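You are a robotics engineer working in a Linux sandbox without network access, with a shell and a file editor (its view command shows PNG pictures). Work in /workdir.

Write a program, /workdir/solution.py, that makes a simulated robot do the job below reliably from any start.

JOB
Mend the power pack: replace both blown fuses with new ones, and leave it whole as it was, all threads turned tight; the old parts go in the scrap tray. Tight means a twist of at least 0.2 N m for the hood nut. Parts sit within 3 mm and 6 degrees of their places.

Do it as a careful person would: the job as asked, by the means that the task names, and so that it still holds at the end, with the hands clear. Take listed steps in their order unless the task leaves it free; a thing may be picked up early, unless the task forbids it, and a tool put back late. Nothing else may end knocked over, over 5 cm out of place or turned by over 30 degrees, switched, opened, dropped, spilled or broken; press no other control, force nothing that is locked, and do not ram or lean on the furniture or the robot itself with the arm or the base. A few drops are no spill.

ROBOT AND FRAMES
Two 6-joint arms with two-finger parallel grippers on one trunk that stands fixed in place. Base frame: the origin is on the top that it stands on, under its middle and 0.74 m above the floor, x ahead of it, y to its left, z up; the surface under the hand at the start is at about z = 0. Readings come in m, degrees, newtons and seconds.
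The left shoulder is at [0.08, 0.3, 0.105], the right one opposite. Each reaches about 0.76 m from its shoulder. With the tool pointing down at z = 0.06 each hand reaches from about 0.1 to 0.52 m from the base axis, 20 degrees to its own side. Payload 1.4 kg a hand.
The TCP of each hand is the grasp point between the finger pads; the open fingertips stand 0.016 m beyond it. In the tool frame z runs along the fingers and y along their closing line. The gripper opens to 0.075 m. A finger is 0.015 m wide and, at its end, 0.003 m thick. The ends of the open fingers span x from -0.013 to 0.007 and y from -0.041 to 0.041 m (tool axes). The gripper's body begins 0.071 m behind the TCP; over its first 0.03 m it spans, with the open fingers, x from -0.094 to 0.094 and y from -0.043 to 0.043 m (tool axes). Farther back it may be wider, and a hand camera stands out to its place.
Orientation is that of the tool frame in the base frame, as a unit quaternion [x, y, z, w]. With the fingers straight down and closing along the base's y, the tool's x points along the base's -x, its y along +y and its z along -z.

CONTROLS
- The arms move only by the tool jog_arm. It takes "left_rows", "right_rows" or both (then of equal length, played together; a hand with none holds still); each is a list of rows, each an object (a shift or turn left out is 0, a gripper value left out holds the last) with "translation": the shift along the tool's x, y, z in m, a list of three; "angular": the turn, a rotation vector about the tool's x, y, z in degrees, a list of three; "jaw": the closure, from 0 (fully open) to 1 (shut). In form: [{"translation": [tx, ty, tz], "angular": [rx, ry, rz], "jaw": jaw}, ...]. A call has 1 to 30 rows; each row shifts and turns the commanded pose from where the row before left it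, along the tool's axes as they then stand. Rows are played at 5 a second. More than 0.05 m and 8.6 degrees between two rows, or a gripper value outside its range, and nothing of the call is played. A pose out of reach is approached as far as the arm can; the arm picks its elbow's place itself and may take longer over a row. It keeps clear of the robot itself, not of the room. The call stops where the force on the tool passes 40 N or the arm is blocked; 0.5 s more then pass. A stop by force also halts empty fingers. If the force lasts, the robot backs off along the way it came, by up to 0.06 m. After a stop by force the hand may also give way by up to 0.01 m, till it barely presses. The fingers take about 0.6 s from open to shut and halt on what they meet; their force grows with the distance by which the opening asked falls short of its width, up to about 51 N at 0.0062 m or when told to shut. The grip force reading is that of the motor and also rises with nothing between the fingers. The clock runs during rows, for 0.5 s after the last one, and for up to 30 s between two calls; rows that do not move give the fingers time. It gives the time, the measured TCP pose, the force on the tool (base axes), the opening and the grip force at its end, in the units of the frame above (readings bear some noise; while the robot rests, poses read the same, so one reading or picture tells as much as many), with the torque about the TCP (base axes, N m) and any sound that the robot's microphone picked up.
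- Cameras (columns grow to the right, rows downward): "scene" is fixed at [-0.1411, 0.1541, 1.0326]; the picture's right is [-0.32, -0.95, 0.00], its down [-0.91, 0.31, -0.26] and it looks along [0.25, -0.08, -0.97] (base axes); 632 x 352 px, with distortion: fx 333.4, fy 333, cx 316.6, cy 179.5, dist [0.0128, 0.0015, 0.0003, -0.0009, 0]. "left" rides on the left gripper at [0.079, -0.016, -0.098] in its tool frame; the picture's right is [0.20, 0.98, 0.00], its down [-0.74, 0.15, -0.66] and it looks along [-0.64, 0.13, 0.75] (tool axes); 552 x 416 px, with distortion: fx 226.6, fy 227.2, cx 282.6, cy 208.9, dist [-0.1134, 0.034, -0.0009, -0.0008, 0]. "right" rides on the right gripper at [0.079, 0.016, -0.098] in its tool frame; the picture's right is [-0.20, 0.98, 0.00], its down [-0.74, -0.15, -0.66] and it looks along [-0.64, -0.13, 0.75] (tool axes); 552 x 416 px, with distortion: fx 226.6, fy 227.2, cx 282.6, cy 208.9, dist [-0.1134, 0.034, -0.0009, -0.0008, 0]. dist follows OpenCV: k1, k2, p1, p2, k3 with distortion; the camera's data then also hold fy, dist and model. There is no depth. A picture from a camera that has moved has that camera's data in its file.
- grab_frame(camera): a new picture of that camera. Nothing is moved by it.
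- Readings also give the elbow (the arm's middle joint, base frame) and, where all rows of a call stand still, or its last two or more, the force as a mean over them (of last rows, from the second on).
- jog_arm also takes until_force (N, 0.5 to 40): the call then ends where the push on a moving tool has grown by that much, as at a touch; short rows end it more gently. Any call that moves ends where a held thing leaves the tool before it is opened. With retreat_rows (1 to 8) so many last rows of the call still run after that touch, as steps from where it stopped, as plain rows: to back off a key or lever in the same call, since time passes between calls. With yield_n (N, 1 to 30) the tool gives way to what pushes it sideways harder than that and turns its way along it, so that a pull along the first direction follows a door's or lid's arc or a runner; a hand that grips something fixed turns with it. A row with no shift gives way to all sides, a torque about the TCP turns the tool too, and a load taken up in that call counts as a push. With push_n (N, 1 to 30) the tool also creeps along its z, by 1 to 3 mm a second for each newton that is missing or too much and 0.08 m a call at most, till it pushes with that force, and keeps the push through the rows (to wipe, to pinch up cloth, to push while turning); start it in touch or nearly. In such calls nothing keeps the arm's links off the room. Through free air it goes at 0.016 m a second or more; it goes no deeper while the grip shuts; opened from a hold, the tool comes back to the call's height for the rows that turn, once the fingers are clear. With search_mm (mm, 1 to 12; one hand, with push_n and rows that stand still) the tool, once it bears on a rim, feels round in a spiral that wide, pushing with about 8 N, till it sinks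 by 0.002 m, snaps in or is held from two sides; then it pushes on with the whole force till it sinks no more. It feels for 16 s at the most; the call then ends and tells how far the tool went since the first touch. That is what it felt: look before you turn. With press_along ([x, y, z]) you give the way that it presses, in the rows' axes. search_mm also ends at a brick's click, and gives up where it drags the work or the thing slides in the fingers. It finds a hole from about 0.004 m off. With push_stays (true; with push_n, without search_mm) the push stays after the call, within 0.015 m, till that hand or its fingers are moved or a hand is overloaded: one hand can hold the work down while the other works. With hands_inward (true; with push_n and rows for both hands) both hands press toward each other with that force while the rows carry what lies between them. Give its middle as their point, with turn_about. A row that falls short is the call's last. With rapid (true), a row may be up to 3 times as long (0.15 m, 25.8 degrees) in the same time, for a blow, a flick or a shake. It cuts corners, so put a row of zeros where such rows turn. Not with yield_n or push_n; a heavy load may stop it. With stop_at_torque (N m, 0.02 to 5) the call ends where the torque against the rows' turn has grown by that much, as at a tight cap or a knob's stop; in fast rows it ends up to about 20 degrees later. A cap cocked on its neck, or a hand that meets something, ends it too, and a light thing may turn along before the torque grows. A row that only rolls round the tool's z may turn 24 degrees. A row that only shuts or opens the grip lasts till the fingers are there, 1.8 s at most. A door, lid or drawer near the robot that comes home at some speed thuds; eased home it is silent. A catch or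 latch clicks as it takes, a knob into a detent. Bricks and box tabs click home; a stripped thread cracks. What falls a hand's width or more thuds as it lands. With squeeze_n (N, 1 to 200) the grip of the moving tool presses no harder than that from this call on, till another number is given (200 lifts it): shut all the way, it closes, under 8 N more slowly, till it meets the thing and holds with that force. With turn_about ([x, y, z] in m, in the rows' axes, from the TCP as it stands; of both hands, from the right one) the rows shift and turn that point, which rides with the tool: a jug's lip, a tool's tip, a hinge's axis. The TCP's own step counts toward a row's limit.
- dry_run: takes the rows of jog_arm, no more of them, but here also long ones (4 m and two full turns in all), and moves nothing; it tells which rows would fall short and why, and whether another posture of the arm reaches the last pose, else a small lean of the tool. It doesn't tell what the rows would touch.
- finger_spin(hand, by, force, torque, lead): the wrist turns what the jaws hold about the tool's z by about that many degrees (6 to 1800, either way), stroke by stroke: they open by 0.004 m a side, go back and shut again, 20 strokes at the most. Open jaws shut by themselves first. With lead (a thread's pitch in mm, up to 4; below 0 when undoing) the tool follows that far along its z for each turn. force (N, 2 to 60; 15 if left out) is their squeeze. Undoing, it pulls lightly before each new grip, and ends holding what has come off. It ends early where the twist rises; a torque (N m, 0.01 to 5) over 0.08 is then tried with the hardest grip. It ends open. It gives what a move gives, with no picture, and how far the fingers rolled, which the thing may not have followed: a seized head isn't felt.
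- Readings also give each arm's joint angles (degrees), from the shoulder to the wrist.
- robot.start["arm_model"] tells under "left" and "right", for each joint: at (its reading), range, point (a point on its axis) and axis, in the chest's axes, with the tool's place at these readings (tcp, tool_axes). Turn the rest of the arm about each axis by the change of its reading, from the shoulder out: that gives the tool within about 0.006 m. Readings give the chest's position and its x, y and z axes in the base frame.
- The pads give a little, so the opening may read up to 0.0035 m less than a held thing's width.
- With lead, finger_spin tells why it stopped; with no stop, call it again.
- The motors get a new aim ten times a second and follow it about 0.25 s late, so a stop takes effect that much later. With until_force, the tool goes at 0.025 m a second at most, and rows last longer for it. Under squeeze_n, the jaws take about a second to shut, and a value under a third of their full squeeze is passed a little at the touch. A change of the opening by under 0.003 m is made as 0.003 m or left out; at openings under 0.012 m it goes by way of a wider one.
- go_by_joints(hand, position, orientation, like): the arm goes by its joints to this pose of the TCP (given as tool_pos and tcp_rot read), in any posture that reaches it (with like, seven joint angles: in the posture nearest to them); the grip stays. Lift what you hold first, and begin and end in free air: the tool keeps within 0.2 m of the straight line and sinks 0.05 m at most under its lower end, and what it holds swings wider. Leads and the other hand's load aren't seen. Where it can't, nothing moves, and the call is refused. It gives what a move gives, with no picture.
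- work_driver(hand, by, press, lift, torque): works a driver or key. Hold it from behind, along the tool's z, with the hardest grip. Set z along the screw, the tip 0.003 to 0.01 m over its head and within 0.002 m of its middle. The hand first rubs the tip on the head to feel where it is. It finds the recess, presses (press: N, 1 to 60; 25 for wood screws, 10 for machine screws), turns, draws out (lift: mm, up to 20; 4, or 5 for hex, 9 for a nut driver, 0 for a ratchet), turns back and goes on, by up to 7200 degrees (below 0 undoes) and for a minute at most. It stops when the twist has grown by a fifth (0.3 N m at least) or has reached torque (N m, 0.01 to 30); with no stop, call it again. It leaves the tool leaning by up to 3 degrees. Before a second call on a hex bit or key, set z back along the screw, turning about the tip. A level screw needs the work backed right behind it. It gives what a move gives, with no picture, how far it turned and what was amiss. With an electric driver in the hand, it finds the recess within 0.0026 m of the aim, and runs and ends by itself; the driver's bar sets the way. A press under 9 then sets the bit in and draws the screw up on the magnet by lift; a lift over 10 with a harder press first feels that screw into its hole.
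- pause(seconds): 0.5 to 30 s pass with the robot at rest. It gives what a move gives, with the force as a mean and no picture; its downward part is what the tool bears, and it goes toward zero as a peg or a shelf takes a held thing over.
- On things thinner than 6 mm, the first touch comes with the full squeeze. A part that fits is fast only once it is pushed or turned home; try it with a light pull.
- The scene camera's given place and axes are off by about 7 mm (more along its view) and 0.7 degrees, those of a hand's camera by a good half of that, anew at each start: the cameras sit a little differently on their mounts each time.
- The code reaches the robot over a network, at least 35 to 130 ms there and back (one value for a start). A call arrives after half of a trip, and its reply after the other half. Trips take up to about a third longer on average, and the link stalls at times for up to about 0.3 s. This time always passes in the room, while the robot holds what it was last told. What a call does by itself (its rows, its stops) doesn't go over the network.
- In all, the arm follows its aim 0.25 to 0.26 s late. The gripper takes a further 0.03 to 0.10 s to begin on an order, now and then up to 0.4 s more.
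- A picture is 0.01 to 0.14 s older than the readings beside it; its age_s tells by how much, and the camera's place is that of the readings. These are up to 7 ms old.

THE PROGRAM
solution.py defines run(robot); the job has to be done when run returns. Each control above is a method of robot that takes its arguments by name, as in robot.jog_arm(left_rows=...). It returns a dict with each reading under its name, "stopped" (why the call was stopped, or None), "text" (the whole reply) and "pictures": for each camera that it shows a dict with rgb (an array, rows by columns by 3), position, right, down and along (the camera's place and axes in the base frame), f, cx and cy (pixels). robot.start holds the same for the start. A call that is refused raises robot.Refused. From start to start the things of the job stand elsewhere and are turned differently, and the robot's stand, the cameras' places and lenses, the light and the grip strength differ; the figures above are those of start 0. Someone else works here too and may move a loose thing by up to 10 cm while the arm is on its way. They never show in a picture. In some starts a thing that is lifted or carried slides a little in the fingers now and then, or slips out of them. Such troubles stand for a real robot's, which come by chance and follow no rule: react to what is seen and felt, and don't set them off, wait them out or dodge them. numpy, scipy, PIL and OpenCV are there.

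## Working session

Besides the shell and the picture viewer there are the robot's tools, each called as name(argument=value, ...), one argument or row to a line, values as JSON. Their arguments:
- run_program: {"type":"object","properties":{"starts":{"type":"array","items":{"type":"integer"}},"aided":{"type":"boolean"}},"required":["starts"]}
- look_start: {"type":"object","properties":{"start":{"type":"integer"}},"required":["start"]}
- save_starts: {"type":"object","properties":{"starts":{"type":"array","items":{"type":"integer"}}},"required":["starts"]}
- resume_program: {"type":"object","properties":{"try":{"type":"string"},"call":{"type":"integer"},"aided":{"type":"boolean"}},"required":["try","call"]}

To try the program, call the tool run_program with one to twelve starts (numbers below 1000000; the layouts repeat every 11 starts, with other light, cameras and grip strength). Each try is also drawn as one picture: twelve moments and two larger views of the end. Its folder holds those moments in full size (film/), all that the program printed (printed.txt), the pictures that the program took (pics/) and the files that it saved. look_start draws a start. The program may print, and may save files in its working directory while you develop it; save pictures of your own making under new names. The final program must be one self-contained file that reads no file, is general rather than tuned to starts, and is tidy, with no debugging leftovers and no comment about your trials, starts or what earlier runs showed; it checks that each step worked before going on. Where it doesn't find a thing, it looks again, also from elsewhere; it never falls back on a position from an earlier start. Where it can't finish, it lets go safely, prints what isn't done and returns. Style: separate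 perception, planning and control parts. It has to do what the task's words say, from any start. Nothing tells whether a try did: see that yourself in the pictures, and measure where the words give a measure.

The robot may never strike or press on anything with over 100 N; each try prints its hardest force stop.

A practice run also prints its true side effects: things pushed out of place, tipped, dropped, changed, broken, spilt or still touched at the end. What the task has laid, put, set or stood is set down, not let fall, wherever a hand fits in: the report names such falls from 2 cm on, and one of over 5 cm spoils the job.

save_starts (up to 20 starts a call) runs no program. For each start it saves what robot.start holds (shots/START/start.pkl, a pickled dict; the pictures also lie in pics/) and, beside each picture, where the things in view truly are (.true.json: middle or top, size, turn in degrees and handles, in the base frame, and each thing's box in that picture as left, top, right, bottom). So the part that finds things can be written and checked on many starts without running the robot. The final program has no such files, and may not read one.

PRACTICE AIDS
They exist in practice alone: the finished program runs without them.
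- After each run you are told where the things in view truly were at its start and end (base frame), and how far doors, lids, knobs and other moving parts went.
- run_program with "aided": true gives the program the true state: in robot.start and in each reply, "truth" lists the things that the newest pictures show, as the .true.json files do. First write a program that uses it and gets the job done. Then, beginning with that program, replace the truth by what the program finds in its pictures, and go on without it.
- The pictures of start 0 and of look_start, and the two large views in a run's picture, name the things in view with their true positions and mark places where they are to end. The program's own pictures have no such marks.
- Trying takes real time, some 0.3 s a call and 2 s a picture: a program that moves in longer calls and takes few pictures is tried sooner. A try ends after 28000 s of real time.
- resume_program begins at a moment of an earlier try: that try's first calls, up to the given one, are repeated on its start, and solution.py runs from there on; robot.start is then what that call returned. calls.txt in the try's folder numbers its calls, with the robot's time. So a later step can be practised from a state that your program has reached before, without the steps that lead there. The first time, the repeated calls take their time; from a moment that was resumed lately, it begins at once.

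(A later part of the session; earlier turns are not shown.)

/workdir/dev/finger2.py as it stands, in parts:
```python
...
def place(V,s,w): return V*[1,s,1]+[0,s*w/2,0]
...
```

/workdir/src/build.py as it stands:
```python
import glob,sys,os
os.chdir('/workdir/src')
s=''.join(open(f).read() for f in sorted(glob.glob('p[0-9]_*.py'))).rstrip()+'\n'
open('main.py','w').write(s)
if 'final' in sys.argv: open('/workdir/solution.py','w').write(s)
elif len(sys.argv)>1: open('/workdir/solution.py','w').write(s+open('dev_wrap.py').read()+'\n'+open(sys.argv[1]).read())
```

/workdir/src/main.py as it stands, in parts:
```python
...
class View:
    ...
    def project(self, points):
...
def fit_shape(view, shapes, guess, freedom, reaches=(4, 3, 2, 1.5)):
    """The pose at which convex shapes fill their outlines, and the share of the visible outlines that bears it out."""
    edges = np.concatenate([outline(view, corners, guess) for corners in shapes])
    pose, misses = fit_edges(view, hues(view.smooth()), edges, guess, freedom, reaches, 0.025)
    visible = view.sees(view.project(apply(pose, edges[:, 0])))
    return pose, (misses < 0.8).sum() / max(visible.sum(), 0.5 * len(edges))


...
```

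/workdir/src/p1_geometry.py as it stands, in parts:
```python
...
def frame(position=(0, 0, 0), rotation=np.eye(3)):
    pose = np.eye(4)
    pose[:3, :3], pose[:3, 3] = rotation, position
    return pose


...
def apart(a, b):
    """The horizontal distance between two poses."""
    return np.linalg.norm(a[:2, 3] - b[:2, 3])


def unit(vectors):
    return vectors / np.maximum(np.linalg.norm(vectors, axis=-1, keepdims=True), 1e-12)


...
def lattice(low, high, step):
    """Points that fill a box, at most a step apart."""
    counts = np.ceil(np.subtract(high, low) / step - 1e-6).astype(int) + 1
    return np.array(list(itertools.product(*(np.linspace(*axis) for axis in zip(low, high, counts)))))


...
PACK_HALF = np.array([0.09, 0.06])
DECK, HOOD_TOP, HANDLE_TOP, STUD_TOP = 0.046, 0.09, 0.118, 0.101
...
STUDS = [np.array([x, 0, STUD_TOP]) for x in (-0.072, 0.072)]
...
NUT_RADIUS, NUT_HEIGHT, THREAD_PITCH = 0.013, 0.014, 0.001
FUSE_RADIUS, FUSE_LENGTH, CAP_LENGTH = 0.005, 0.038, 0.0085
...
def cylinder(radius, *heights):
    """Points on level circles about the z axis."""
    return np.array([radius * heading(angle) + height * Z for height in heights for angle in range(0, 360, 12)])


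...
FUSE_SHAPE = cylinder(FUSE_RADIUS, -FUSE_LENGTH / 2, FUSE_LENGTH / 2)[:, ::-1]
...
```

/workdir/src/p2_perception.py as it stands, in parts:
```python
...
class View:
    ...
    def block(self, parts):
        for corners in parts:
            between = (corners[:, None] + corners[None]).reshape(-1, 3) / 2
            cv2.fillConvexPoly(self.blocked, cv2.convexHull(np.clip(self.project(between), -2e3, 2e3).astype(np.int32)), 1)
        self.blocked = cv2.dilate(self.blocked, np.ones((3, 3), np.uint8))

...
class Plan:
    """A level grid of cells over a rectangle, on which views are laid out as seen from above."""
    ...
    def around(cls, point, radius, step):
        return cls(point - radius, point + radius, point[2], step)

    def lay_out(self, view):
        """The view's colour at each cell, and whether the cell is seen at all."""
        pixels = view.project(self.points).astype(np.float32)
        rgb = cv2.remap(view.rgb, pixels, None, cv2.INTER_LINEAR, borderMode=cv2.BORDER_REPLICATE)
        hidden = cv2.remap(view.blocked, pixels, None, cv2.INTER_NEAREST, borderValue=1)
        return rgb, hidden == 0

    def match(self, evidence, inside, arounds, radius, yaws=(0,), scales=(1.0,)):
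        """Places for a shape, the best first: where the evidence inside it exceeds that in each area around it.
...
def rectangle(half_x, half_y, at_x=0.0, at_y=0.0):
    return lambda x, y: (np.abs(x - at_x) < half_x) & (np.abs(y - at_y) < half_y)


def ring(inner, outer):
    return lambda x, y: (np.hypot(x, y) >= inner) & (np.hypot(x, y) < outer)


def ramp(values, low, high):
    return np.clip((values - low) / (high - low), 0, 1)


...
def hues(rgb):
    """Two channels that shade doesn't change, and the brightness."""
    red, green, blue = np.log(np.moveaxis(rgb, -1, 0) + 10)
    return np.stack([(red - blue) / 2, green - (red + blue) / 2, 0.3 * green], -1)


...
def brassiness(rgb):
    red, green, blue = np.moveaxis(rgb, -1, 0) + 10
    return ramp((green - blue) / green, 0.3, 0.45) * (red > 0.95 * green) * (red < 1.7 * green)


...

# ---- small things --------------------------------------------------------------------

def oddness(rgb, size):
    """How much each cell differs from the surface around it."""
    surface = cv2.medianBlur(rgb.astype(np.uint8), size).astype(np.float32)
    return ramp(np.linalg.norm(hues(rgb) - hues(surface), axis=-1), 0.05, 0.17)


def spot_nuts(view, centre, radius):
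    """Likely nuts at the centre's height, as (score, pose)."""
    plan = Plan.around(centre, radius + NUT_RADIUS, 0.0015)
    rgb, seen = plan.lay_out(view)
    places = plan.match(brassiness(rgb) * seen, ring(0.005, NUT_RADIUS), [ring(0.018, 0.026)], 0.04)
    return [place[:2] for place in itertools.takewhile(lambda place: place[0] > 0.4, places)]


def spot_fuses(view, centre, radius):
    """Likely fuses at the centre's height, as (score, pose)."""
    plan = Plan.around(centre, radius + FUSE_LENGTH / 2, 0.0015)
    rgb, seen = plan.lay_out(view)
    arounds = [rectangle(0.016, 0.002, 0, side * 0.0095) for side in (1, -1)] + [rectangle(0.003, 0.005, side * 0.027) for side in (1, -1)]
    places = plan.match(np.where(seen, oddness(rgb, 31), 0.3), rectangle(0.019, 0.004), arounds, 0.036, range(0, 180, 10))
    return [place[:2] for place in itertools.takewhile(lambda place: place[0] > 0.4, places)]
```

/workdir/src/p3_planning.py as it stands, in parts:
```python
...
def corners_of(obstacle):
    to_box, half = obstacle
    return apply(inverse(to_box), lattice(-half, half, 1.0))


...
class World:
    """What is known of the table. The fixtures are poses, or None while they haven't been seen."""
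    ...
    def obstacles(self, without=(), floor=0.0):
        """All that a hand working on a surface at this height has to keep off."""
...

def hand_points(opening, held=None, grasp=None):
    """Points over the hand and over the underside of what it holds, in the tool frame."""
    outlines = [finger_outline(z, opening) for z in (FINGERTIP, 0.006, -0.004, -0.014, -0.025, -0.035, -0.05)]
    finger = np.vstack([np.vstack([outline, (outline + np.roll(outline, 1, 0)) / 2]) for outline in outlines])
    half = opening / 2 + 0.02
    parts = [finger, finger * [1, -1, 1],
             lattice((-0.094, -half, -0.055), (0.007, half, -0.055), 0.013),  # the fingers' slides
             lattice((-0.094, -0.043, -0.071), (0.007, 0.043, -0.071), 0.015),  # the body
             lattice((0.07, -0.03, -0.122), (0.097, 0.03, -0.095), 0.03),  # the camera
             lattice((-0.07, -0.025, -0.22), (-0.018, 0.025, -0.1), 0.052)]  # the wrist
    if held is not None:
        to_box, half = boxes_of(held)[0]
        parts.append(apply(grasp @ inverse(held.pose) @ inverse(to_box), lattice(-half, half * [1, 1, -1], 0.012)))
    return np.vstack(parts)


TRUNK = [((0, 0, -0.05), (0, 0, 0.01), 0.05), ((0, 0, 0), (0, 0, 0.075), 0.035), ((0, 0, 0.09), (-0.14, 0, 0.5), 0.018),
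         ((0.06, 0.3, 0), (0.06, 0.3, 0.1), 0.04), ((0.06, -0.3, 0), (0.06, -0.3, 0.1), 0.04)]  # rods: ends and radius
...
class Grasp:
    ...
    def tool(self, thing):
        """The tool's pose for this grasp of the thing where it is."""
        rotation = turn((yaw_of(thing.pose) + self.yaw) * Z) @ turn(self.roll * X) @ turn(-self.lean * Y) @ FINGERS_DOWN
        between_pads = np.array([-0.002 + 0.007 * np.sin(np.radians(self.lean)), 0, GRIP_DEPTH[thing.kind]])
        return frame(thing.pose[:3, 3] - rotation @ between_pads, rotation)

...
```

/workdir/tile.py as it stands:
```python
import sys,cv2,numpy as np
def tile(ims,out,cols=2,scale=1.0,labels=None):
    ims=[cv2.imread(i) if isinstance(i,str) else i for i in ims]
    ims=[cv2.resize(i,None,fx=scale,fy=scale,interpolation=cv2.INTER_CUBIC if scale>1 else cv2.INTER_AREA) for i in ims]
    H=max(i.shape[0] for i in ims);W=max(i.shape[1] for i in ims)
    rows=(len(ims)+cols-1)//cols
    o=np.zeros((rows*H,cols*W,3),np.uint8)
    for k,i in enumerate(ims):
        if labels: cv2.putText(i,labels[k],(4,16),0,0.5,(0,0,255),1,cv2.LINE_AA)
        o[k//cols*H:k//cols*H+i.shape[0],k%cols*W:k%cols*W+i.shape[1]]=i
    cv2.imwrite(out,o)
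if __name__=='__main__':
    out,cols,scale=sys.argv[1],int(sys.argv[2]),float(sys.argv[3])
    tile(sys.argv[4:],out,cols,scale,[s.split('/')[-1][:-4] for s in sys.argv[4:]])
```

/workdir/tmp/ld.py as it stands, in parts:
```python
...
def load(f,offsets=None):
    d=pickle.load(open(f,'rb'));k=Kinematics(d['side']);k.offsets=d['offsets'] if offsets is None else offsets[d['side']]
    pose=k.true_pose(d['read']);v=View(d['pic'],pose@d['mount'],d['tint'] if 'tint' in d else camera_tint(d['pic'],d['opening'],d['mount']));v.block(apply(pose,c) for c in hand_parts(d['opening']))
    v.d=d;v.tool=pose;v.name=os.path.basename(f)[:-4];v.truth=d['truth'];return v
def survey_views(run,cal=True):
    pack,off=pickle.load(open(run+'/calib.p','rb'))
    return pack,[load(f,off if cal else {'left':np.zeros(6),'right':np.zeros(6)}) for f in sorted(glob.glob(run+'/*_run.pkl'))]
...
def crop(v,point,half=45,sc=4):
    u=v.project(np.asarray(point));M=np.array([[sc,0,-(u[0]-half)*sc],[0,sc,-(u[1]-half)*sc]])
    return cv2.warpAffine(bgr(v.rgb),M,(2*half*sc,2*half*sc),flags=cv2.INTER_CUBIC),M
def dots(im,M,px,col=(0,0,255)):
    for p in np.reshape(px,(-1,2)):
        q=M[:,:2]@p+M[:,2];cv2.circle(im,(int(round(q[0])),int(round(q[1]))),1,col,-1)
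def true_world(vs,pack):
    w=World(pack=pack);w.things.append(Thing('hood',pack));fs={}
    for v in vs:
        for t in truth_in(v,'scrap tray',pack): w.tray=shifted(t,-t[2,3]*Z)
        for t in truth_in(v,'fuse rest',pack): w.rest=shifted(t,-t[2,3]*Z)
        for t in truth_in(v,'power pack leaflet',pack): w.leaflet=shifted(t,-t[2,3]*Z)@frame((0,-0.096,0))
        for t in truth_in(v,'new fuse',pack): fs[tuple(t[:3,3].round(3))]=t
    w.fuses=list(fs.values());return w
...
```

View /workdir/tmp/a.png

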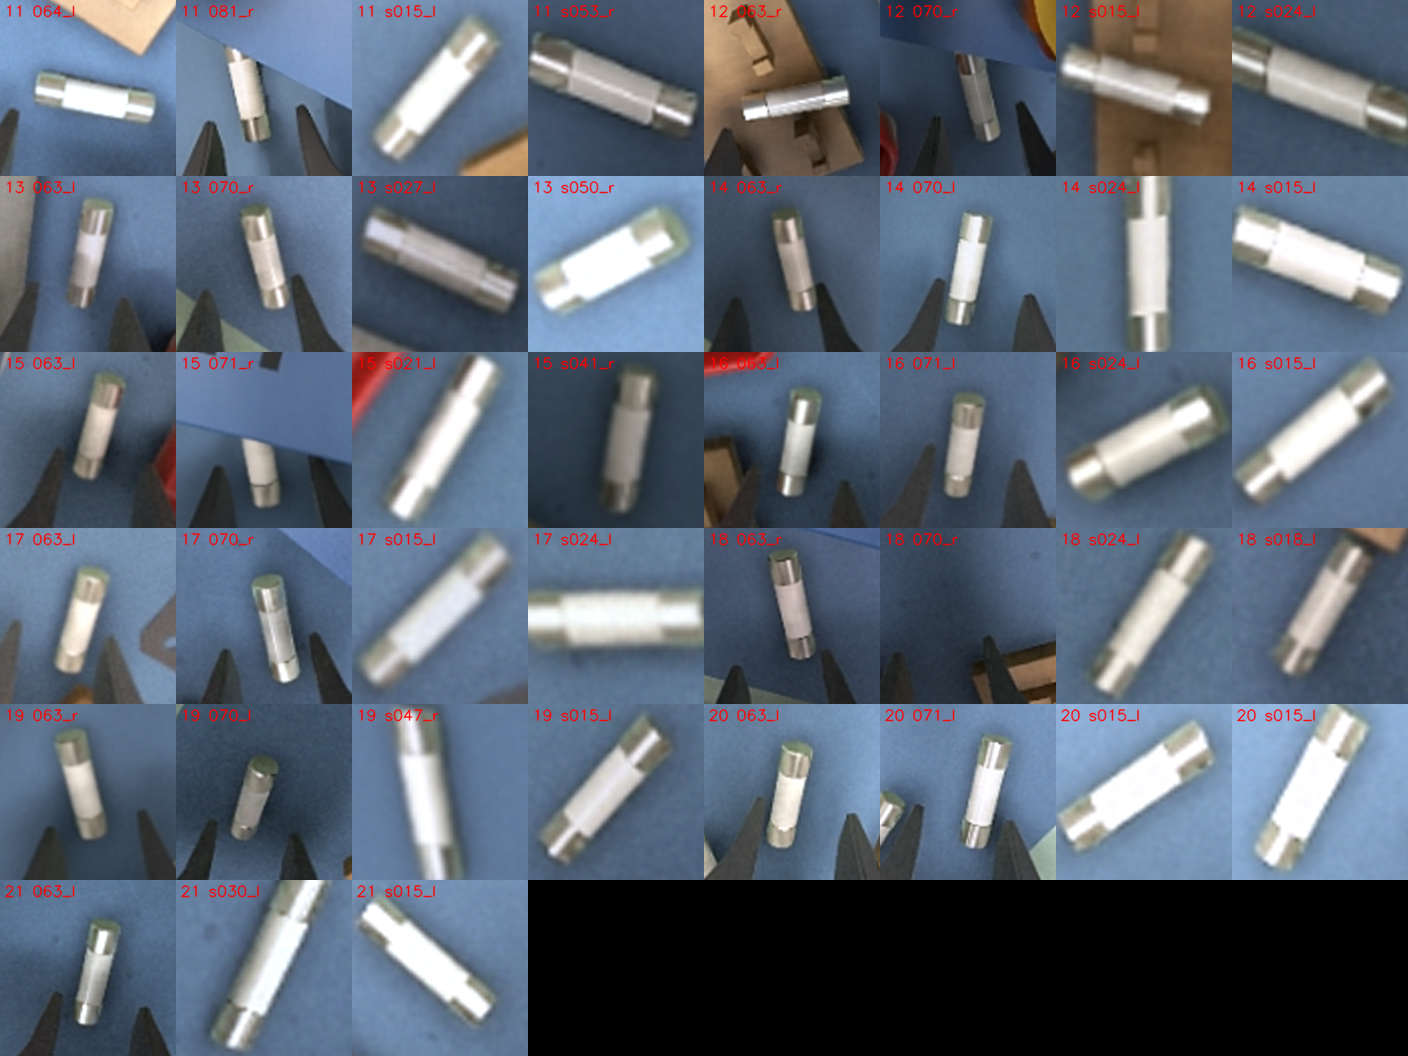

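```bash
cd /workdir && for r in runs/01[0-9]_start6 runs/02[0-7]_start6; do echo $r: $(ls -tr $r/*.pkl 2>/dev/null | xargs -n1 basename 2>/dev/null | sed 's/.pkl//' | tr '\n' ' '); done; grep -v "^#" runs/029_start21/log.txt | tail -22 | cut -c1-220; ls; ls tmp | head -80
```

```text
runs/010_start6: b0 b1 b2 b3 p3 q3
runs/011_start6: n0 n1 n2 r0 r1 r2 b8 b9 b10 b11 b12 b13 up m0 m1 m2 h0 h1
runs/012_start6: r1 up h0 h1 h2 h3 u0 u1 u2 sc
runs/013_start6: d0 d1 R0 R1 R2 R3 L0 L1 L2 sc
runs/014_start6: a0 a1 a2 a3 p0 p1 p2 p3 p4 p5 b0 b1 q0 q1 q2 q3 q4 q5 q6 q7 q8 c0 c1
runs/015_start6: a2 a3 b0 c0 d0 e0 b1 c1 d1 e1 b2 c2 d2 e2 b3 c3 d3 e3 b4 c4 d4 e4
runs/016_start6: b0 c0 d0 e0 f0 g0 b1 c1 d1 e1 f1 g1 b2 c2 d2 e2 f2 g2 b3 c3 d3 e3 f3 g3 a2 a3 b4 c4 d4 e4 f4 g4
runs/017_start6:
runs/018_start6: b0 b1 h0 h1 h2 h3 h4 h5 h6 n0 n1
runs/019_start6: n0 n1 n2 n3 n4 s0 s1 a0 b0 a1 b1 a2 b2 a3 b3 a4 b4
runs/020_start6: a b0 b1 b2 b3 b4 b5 b6 b7 b8 f
runs/021_start6: f
runs/022_start6: f
runs/023_start6: r0 r1 r2 f
runs/024_start6: a f
runs/025_start6: l0
runs/026_start6: l0 r0 v0 v1 v2 v3 v4 v5 v6 v7
runs/027_start6:
   find_hood -> (139.1 -66.7 2.3 | yaw -90.1 tilt 1.1) 0.74s
go True
   look 053_r_run
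   find_hood -> (136.9 -66.8 1.5 | yaw -90.2 tilt 1.2) 0.74s
go True
   look 056_r_run
   find_hood -> (134.5 -65.7 2.2 | yaw -90.1 tilt 1.6) 0.81s
   calibrate_joints -> (141.1 -58.3 0.0 | yaw -89.5 tilt 0.0) 0.16s
1 (140.9 -58.8 0.4 | yaw -89.7 tilt 0.2)
1 (141.8 -58.2 0.1 | yaw -89.3 tilt 0.1)
1 (140.2 -58.2 -0.4 | yaw -89.6 tilt 0.1)
-1 (141.6 -57.3 0.8 | yaw -89.5 tilt 0.4)
-1 (141.5 -58.7 -0.1 | yaw -89.7 tilt 0.1)
-1 (139.6 -58.5 -0.5 | yaw -89.5 tilt 0.3)
[array([-0.4563,  0.4533, -0.0903,  0.5186,  2.0137,  0.5998]), array([ 0.8733,  0.5978, -0.0388, -1.4767,  0.8286,  0.2499])]
grasp 12.674124521492242 0.02044338870356003 left Grasp(width=0.01, gap=0.007, yaw=0, lean=0, roll=10)
   look 061_l_close
   look 063_l_close
back True
grasp 8.816850612707054 0.015384810069592377 left Grasp(width=0.01, gap=0.007, yaw=0, lean=0, roll=10)
grasp 20.039274813865337 0.015630056644681804 right Grasp(width=0.01, gap=0.007, yaw=180, lean=0, roll=-10)
grasp 20.529504630470218 0.015384810069592377 right Grasp(width=0.01, gap=0.007, yaw=0, lean=0, roll=10)
__pycache__
dev
pics
runs
shots
show.py
solution.py
src
start0
tile.py
tmp
tq.py
a.png
all.png
b.png
c.png
k.py
ld.py
s0.png
sight.p
t.py
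t1.py
t10.py
t11.py
t12.py
t13.py
t14.py
t15.py
t2.py
t3.py
t4.py
t5.py
t6.py
t7.py
t8.py
t9.py
v.py
v2.py
v3.py
```

```bash
cd /workdir/tmp && grep dry ../runs/029_start21/log.txt | cut -c1-250; tail -3 ../runs/029_start21/log.txt | cut -c1-200; cat > t16.py <<'E'
from ld import *
import pickle
names=['018_start6/b0','018_start6/h1','018_start6/h4','018_start6/n0','019_start6/n2','019_start6/n4','019_start6/s0','019_start6/s1','019_start6/a0','014_start6/a1','014_start6/p1','014_start6/b0']
ims=[pickle.load(open(f'/workdir/runs/{n}.pkl','rb'))['pic']['rgb'][:,:,::-1].copy() for n in names]
tile(ims,'/workdir/tmp/a.png',4,0.85,names)
E
python3 t16.py
```

```text
grasp 8.816850612707054 0.015384810069592377 left Grasp(width=0.01, gap=0.007, yaw=0, lean=0, roll=10)
grasp 20.039274813865337 0.015630056644681804 right Grasp(width=0.01, gap=0.007, yaw=180, lean=0, roll=-10)
grasp 20.529504630470218 0.015384810069592377 right Grasp(width=0.01, gap=0.007, yaw=0, lean=0, roll=10)
```

View /workdir/tmp/a.png

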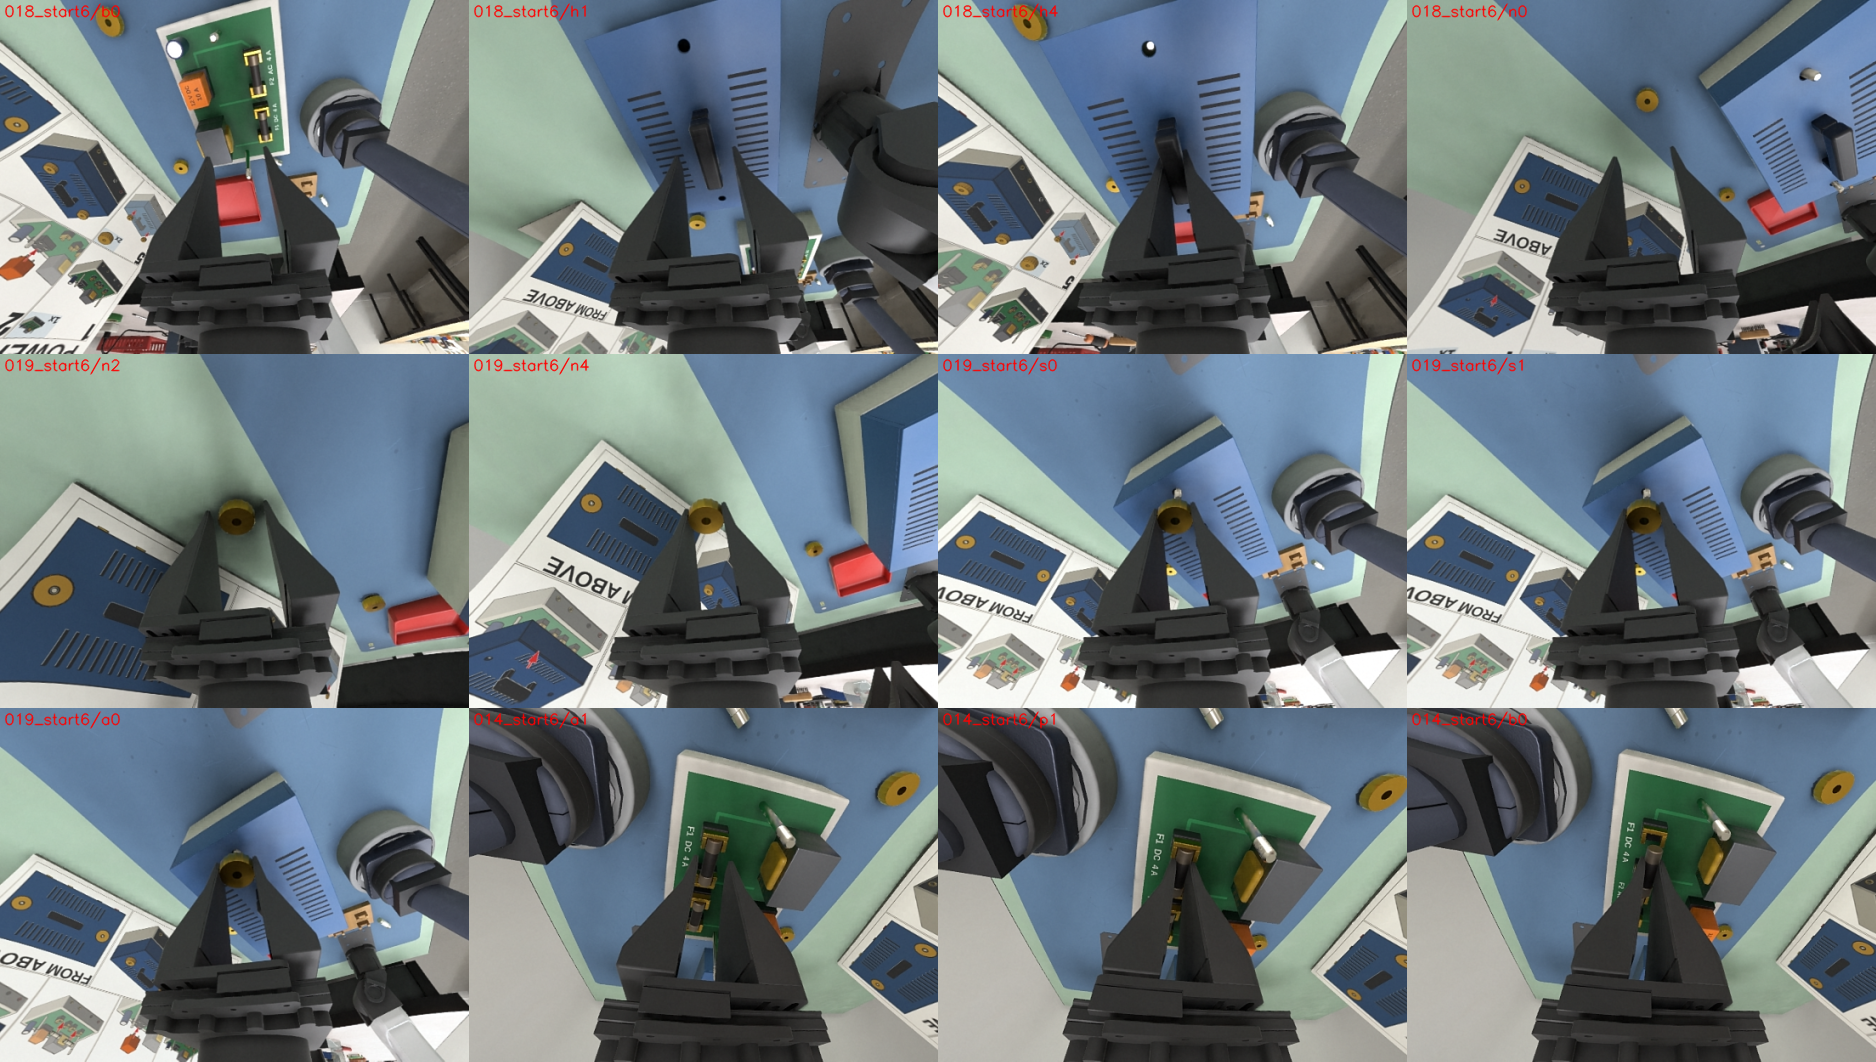

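```bash
cd /workdir/src && python3 - <<'E'
s=open('p2_perception.py').read()
i=s.index('# ---- small things')
s=s[:i]+'''# ---- small things --------------------------------------------------------------------

def greyness(rgb):
    return 1 - ramp(np.ptp(rgb, axis=-1) / (rgb.max(-1) + 25), 0.15, 0.3)


def spot_nuts(view, centre, radius):
    """Likely nuts at the centre's height, as (score, pose)."""
    plan = Plan.around(centre, radius + NUT_RADIUS, 0.0015)
    rgb, seen = plan.lay_out(view)
    places = plan.match(brassiness(rgb) * seen, ring(0.005, NUT_RADIUS), [ring(0.018, 0.026)], 0.04)
    return [place[:2] for place in itertools.takewhile(lambda place: place[0] > 0.4, places)]


def spot_fuses(view, centre, radius, new):
    """Likely fuses at the centre's height, as (score, pose). A new one is paler than its ground, a blown one darker."""
    plan = Plan.around(centre, radius + FUSE_LENGTH / 2, 0.0015)
    rgb, seen = plan.lay_out(view)
    ground = cv2.medianBlur(rgb.astype(np.uint8), 31).astype(np.float32)
    stands_out = ramp(np.linalg.norm(hues(rgb) - hues(ground), axis=-1), 0.05, 0.17) * greyness(rgb)
    if new:
        shade = ramp((rgb.min(-1) + 10) / (ground.min(-1) + 10), 1.1, 1.4)
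    else:
        shade = ramp((ground.max(-1) + 10) / (rgb.max(-1) + 10), 1.2, 1.7)
    flanks = [rectangle(0.016, 0.002, 0, side * 0.0095) for side in (1, -1)]
    ends = [rectangle(0.003, 0.005, side * 0.027) for side in (1, -1)]
    evidence = np.where(seen, stands_out * (1 + 2 * shade) / 3, 0.2)
    places = plan.match(evidence, rectangle(0.019, 0.004), flanks + ends, 0.036, range(0, 180, 10))
    return [place[:2] for place in itertools.takewhile(lambda place: place[0] > 0.3, places)]
'''
open('p2_perception.py','w').write(s)
s=open('p3_planning.py').read()
s=s.replace('''def hand_points(''','''def rod_corners(start, end, radius):
    return np.vstack([np.asarray(point) + radius * unit(lattice((-1, -1, -1), (1, 1, 1), 1)) for point in (start, end)])


def hand_points(''',1)
open('p3_planning.py','w').write(s)
E
python3 build.py; cd ../tmp; cat > t13.py <<'E'
from ld import *
ims=[];nm=[]
for i in range(11,22):
    pack,vs=survey_views(f'/workdir/runs/029_start{i}');w=true_world(vs,pack)
    good={k:[] for k in range(len(w.fuses))};bad=[];t=time.time()
    for v in vs:
        v.block([corners_of(block(pack,PACK_HALF,0,HOOD_TOP)),corners_of(World(leaflet=w.leaflet).obstacles()[-1])]+[rod_corners(*r) for r in TRUNK])
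        for sc,p in spot_fuses(v,np.append(v.tool[:2,3],0.005),0.2,True):
            d=[apart(p,f) for f in w.fuses];k=int(np.argmin(d))
            if d[k]<0.02: good[k].append('%.0f'%(sc*100))
            else:
                bad.append('%.0f'%(sc*100));ims.append(crop(v,p[:3,3],25,3)[0]);nm.append(f'{i} %.2f'%(sc))
    print(i,*[' '.join(g) for g in good.values()],'BAD '+' '.join(bad),sep=' | ')
tile(ims[:40],'/workdir/tmp/a.png',10,1.0,nm)
E
python3 t13.py
```

```text
11 | 97 37 36 58 88 36 37 | 91 37 31 95 38 34 93 38 36 89 33 32 94 41 34 53 33 | BAD 59 47 71 45 41 35 31 31 59 42 39 49 45 44 37 32 42 41 31 53 43 30 38 73 39 31 50 65 42 34 31 52 36 35 32 41 62 38 35 38 35
12 | 90 37 37 79 31 78 81 31 40 81 | 47 91 37 35 93 38 35 96 35 33 91 36 31 62 36 | BAD 49 36 72 49 41 41 31 31 47 44 39 64 41 34 31 30 48 47 41 33 31 30 49 47 32 32 31 60 33 31 72 38 52 60 55 43 35 31 42 38 36 32 30 42 36 34 31 53 42 32 32 37 30
13 | 98 36 34 96 36 98 36 35 100 36 34 97 39 38 98 37 37 | 80 33 88 36 91 38 35 45 33 88 38 36 52 91 39 35 71 30 | BAD 62 50 49 41 38 32 66 46 40 38 32 31 55 49 49 41 31 48 40 36 34 31 36 32 59 50 33 50 42 31 71 37 40 43 41 30 51 38 32 31 36 34
14 | 51 50 36 89 35 92 36 35 34 93 37 37 31 92 36 92 37 37 | 93 39 33 58 35 | BAD 48 37 32 69 44 43 36 30 65 51 31 53 40 35 66 47 39 34 30 59 42 49 66 36 48 44 41 32 31 49 37 32 31 30 43 40 57 40 34 33
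15 | 90 35 69 40 84 34 94 37 36 95 41 79 41 78 34 | 87 41 94 36 33 94 39 36 78 38 77 40 | BAD 49 49 37 31 30 61 47 41 34 32 32 31 57 38 48 44 40 36 35 34 67 40 36 33 31 36 52 53 47 34 33 30 34 30 64 52 32 39 32 32
16 | 43 33 89 34 33 95 38 36 96 38 37 92 37 82 36 33 93 35 35 70 35 70 36 | 91 38 34 83 31 | BAD 51 47 46 43 39 34 31 66 49 39 38 32 32 47 45 43 36 34 63 45 41 40 36 32 31 38 37 57 36 34 33 31 62 42 41 37 38 35 35 31 68 50 40 32 30 62 44 45 43 38 36 36 34 45 43 39 35 35 30 53 45 34 33 35 30
17 | 94 37 33 92 37 | 97 39 38 97 38 35 99 37 35 96 39 36 74 38 30 | BAD 62 49 43 30 30 57 55 47 36 32 31 59 37 31 31 47 43 42 36 39 35 33 32 68 41 33 40 34 31 71 36 49 56 41 33 30 43 40 33 31 30 37 30 59 39 37 36 48 36 35
18 | 67 34 93 34 31 95 34 30 67 86 32 31 53 91 35 88 31 57 | 92 41 89 36 32 97 37 35 90 35 34 38 31 42 35 | BAD 47 42 39 38 31 30 46 41 38 32 31 58 54 43 33 31 57 41 35 32 31 30 61 41 33 60 46 62 44 30 36 50 54 36 32 43 31 42 41 34 34 32 31 31 47 33 33 31 30 37 36
19 | 93 36 34 93 37 43 92 34 31 40 36 93 37 37 92 37 35 31 | 90 34 33 84 32 31 | BAD 51 48 45 34 52 48 37 33 31 31 30 59 41 34 30 51 46 39 36 33 31 30 55 52 34 65 42 36 46 45 35 64 34 54 47 36 55 42 31 30 40 35 64 35 32 34 32
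20 | 90 35 33 82 31 | 88 33 88 36 32 | BAD 59 47 43 41 47 42 36 56 52 49 47 43 33 57 52 45 38 34 33 30 43 31 56 40 39 35 51 45 32 36 32 31 30 49 31 45 48 37 32 30 52 37 31 31 35 33 31 30
21 | 91 36 33 94 37 36 96 39 32 91 37 33 62 31 | 97 32 31 96 39 94 34 87 37 32 50 | BAD 47 43 40 36 35 47 36 31 30 55 34 62 39 35 33 46 42 41 41 33 55 47 60 52 50 30 60 38 31 55 31 60 41 35 36
```

```bash
cd /workdir/tmp; sed -i "s/        for sc,p in spot_fuses(v,np.append(v.tool\[:2,3\],0.005),0.2,True):/        for sc,p in [c for c in spot_fuses(v,np.append(v.tool[:2,3],0.005),0.2,True) if c[0]>float(sys.argv[1])]:/" t13.py; python3 t13.py 0.55 >/dev/null
```

```text
(no output)
```

View /workdir/tmp/a.png

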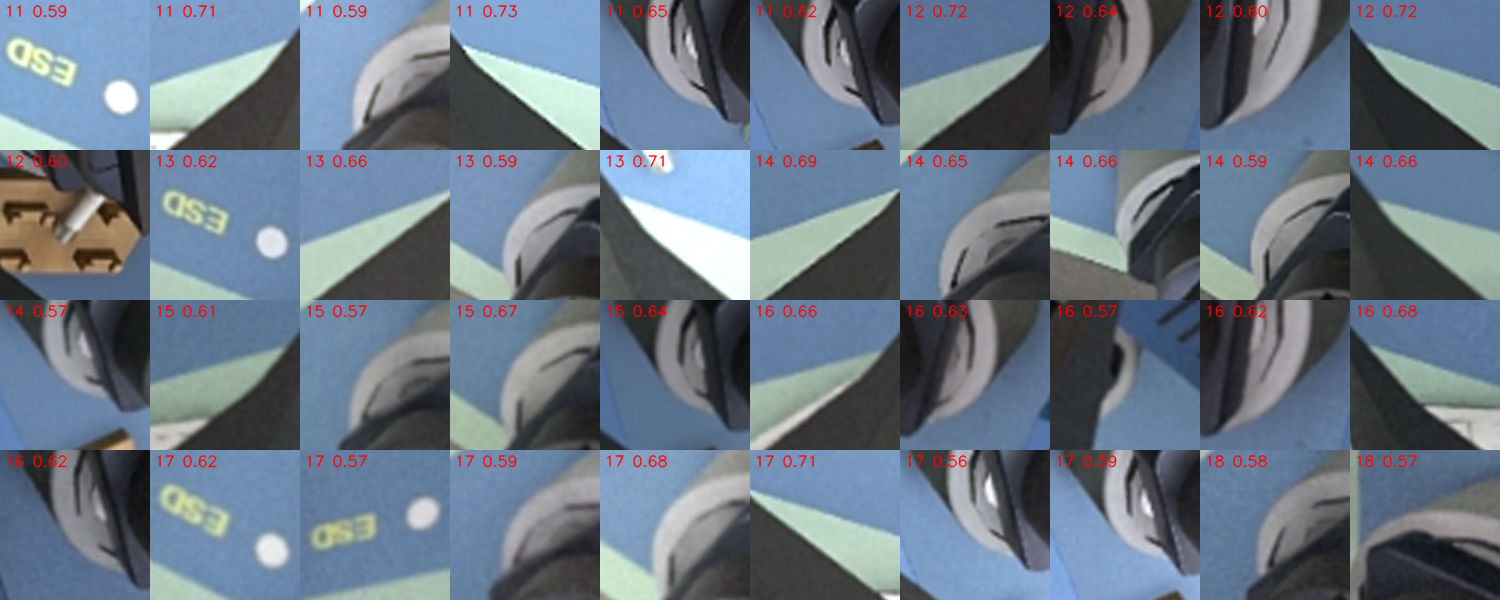

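```bash
cd /workdir/tmp; cat > t17.py <<'E'
from ld import *
pack,vs=survey_views('/workdir/runs/029_start12')
ims=[]
for v in [vs[i] for i in (2,3,4,6,10,11,13,15)]:
    im,M=crop(v,np.array([0,0,0.04]),110,2)
    for r,z,c in ((0.045,0,(0,0,255)),(0.045,0.04,(0,255,0)),(0.03,0.075,(255,0,255))):
        dots(im,M,v.project(cylinder(r,z)),c)
    dots(im,M,v.project(np.linspace((0,0,0.09),(-0.14,0,0.5),60)),(0,255,255))
    ims.append(im)
tile(ims,'/workdir/tmp/a.png',4,1.0)
E
python3 t17.py
```

```text
(no output)
```

View /workdir/tmp/a.png

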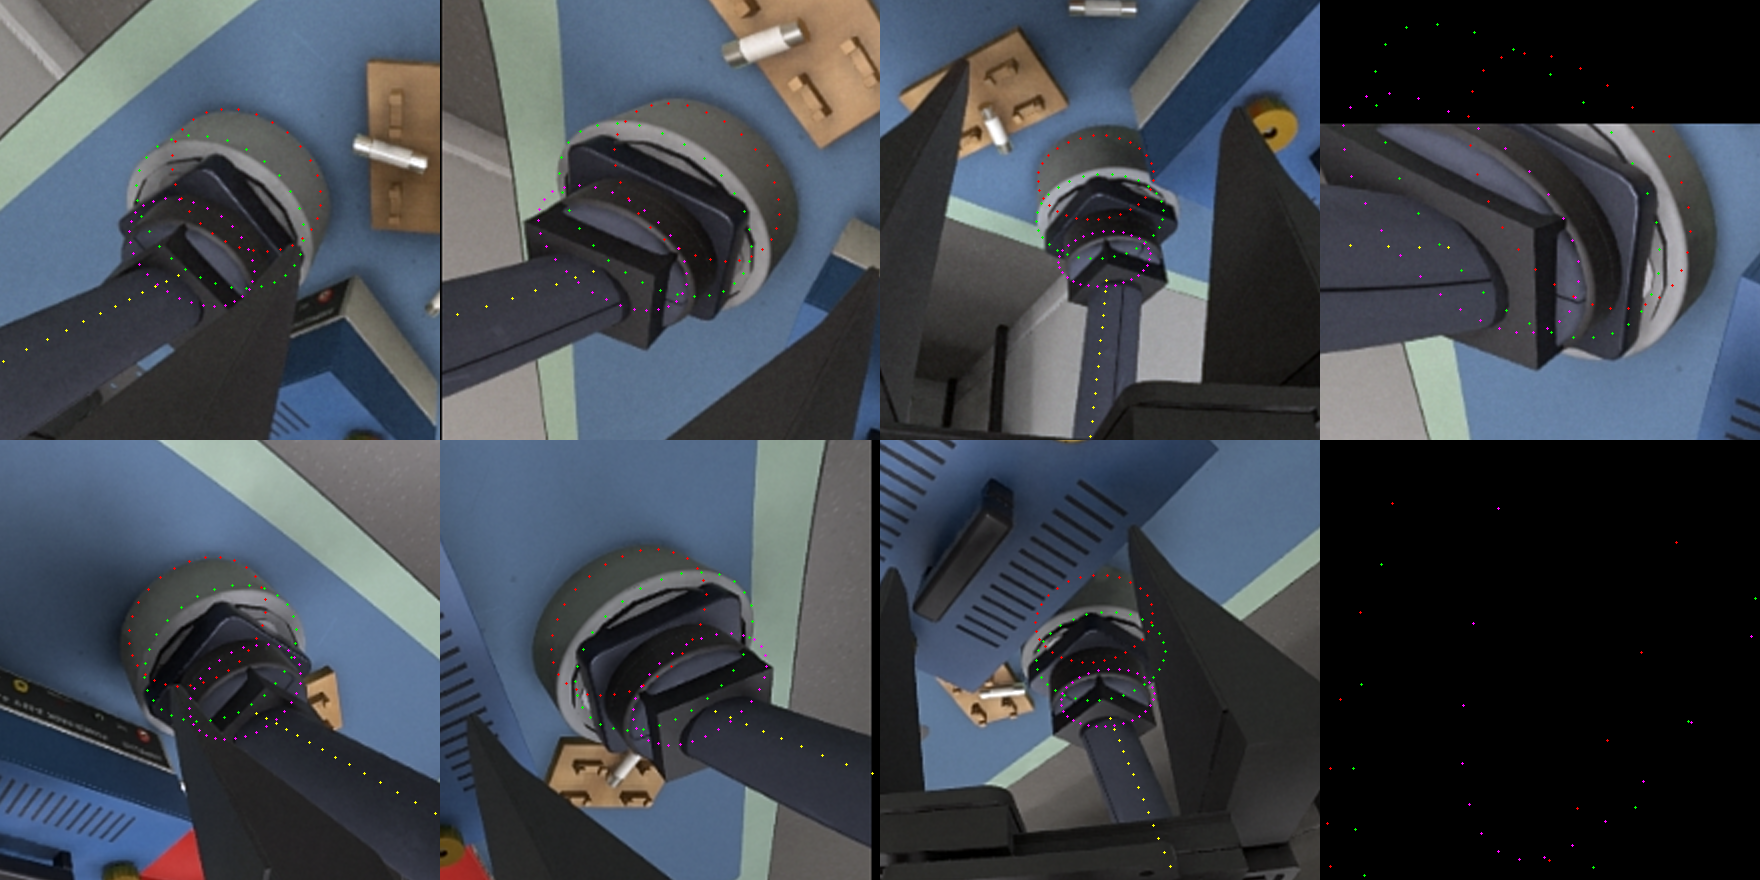

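```bash
cd /workdir/src && sed -i 's/TRUNK = \[((0, 0, -0.05), (0, 0, 0.01), 0.05)/TRUNK = [((0, 0, -0.05), (0, 0, 0.03), 0.05)/' p3_planning.py && python3 build.py && cd ../tmp && cat > t13.py <<'E'
from ld import *
ims=[];nm=[]
for i in range(11,22):
    pack,vs=survey_views(f'/workdir/runs/029_start{i}');w=true_world(vs,pack)
    good={k:[] for k in range(len(w.fuses))};bad=[];t=time.time()
    for v in vs:
        v.block([corners_of(block(pack,PACK_HALF,0,HOOD_TOP)),corners_of(World(leaflet=w.leaflet).obstacles()[-1])]+[rod_corners(*r) for r in TRUNK])
        for sc,p in spot_fuses(v,np.append(v.tool[:2,3],0.005),0.2,True):
            if sc<0.45: continue
            q,sh=fit_shape(v,[FUSE_SHAPE],p,[.004,.004,.002,.01,.01,10])
            d=[apart(p,f) for f in w.fuses];k=int(np.argmin(d))
            if d[k]<0.025: good[k].append('%.0f'%(sc*sh*100))
            elif sc*sh>0.3:
                bad.append('%.0f'%(sc*sh*100));ims.append(crop(v,p[:3,3],25,3)[0]);nm.append(f'{i} %.2f'%(sc))
    print(i,*[' '.join(g) for g in good.values()],'BAD '+' '.join(bad),sep=' | ')
tile(ims[:40],'/workdir/tmp/a.png',10,1.0,nm)
E
python3 t13.py; cat > t18.py <<'E'
from ld import *
for i in range(11,22):
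    pack,vs=survey_views(f'/workdir/runs/029_start{i}',False);o=[]
    for v in vs[:5]+vs[8:13]:
        c=spot_nuts(v,np.append(v.tool[:2,3],0.1),0.25)
        o.append(','.join('%.0f%s'%(s*100,'' if min(apart(p,pack@frame(t)) for t in STUDS)<0.03 else '!') for s,p in c))
    print(i,' | '.join(o))
E
python3 t18.py
```

```text
11 | 96 58 78 | 77 95 92 89 90 50 | BAD 34 34 36
12 | 75 72 67 58 26 53 | 47 73 88 89 87 62 | BAD 38 36 30
13 | 89 96 90 79 89 98 | 75 80 91 11 88 37 91 64 | BAD 31 30 33 35 34
14 | 35 41 88 92 82 85 80 | 93 47 | BAD 30 30 37
15 | 70 59 71 76 92 78 74 | 76 88 79 71 76 | BAD 30
16 | 74 91 70 89 81 86 43 55 | 87 76 | BAD 33 32 33 32
17 | 83 80 | 97 93 92 85 74 | BAD 
18 | 55 81 90 60 86 27 72 80 57 | 79 85 89 87 | BAD 32
19 | 93 93 84 89 88 | 90 81 | BAD 35 30
20 | 89 79 | 88 72 | BAD 32 33 38
21 | 91 90 72 78 62 | 88 96 94 87 21 | BAD 30 31 36 34
11  |  | 90 | 95 | 93,62 |  |  |  | 95,95 | 98,75
12  |  | 89 | 95 | 91,51 |  | 49 |  | 93,90 | 92,90
13  |  |  | 98 | 65 |  |  | 54 | 92,89 | 92
14  |  | 74 | 97 | 92,43 |  |  | 46 | 90,80 | 95,90
15  |  |  | 93 | 90,58 |  | 64 |  | 96,92 | 94,94
16  |  |  | 94 | 88! |  |  | 54! | 92,88! | 81!,64
17  |  | 77 | 93 | 87,80 |  |  |  | 93,84 | 95,48
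18  |  | 76 | 85 | 51 |  |  |  | 97,94 | 95,93
19  |  |  | 95 | 79,67 |  |  | 90 | 87 | 90,49!
20  |  |  | 96 | 63! |  |  |  | 97,93 | 89,68
21  |  |  | 95,82! | 90,54 |  |  |  | 94,94 | 96,91
```

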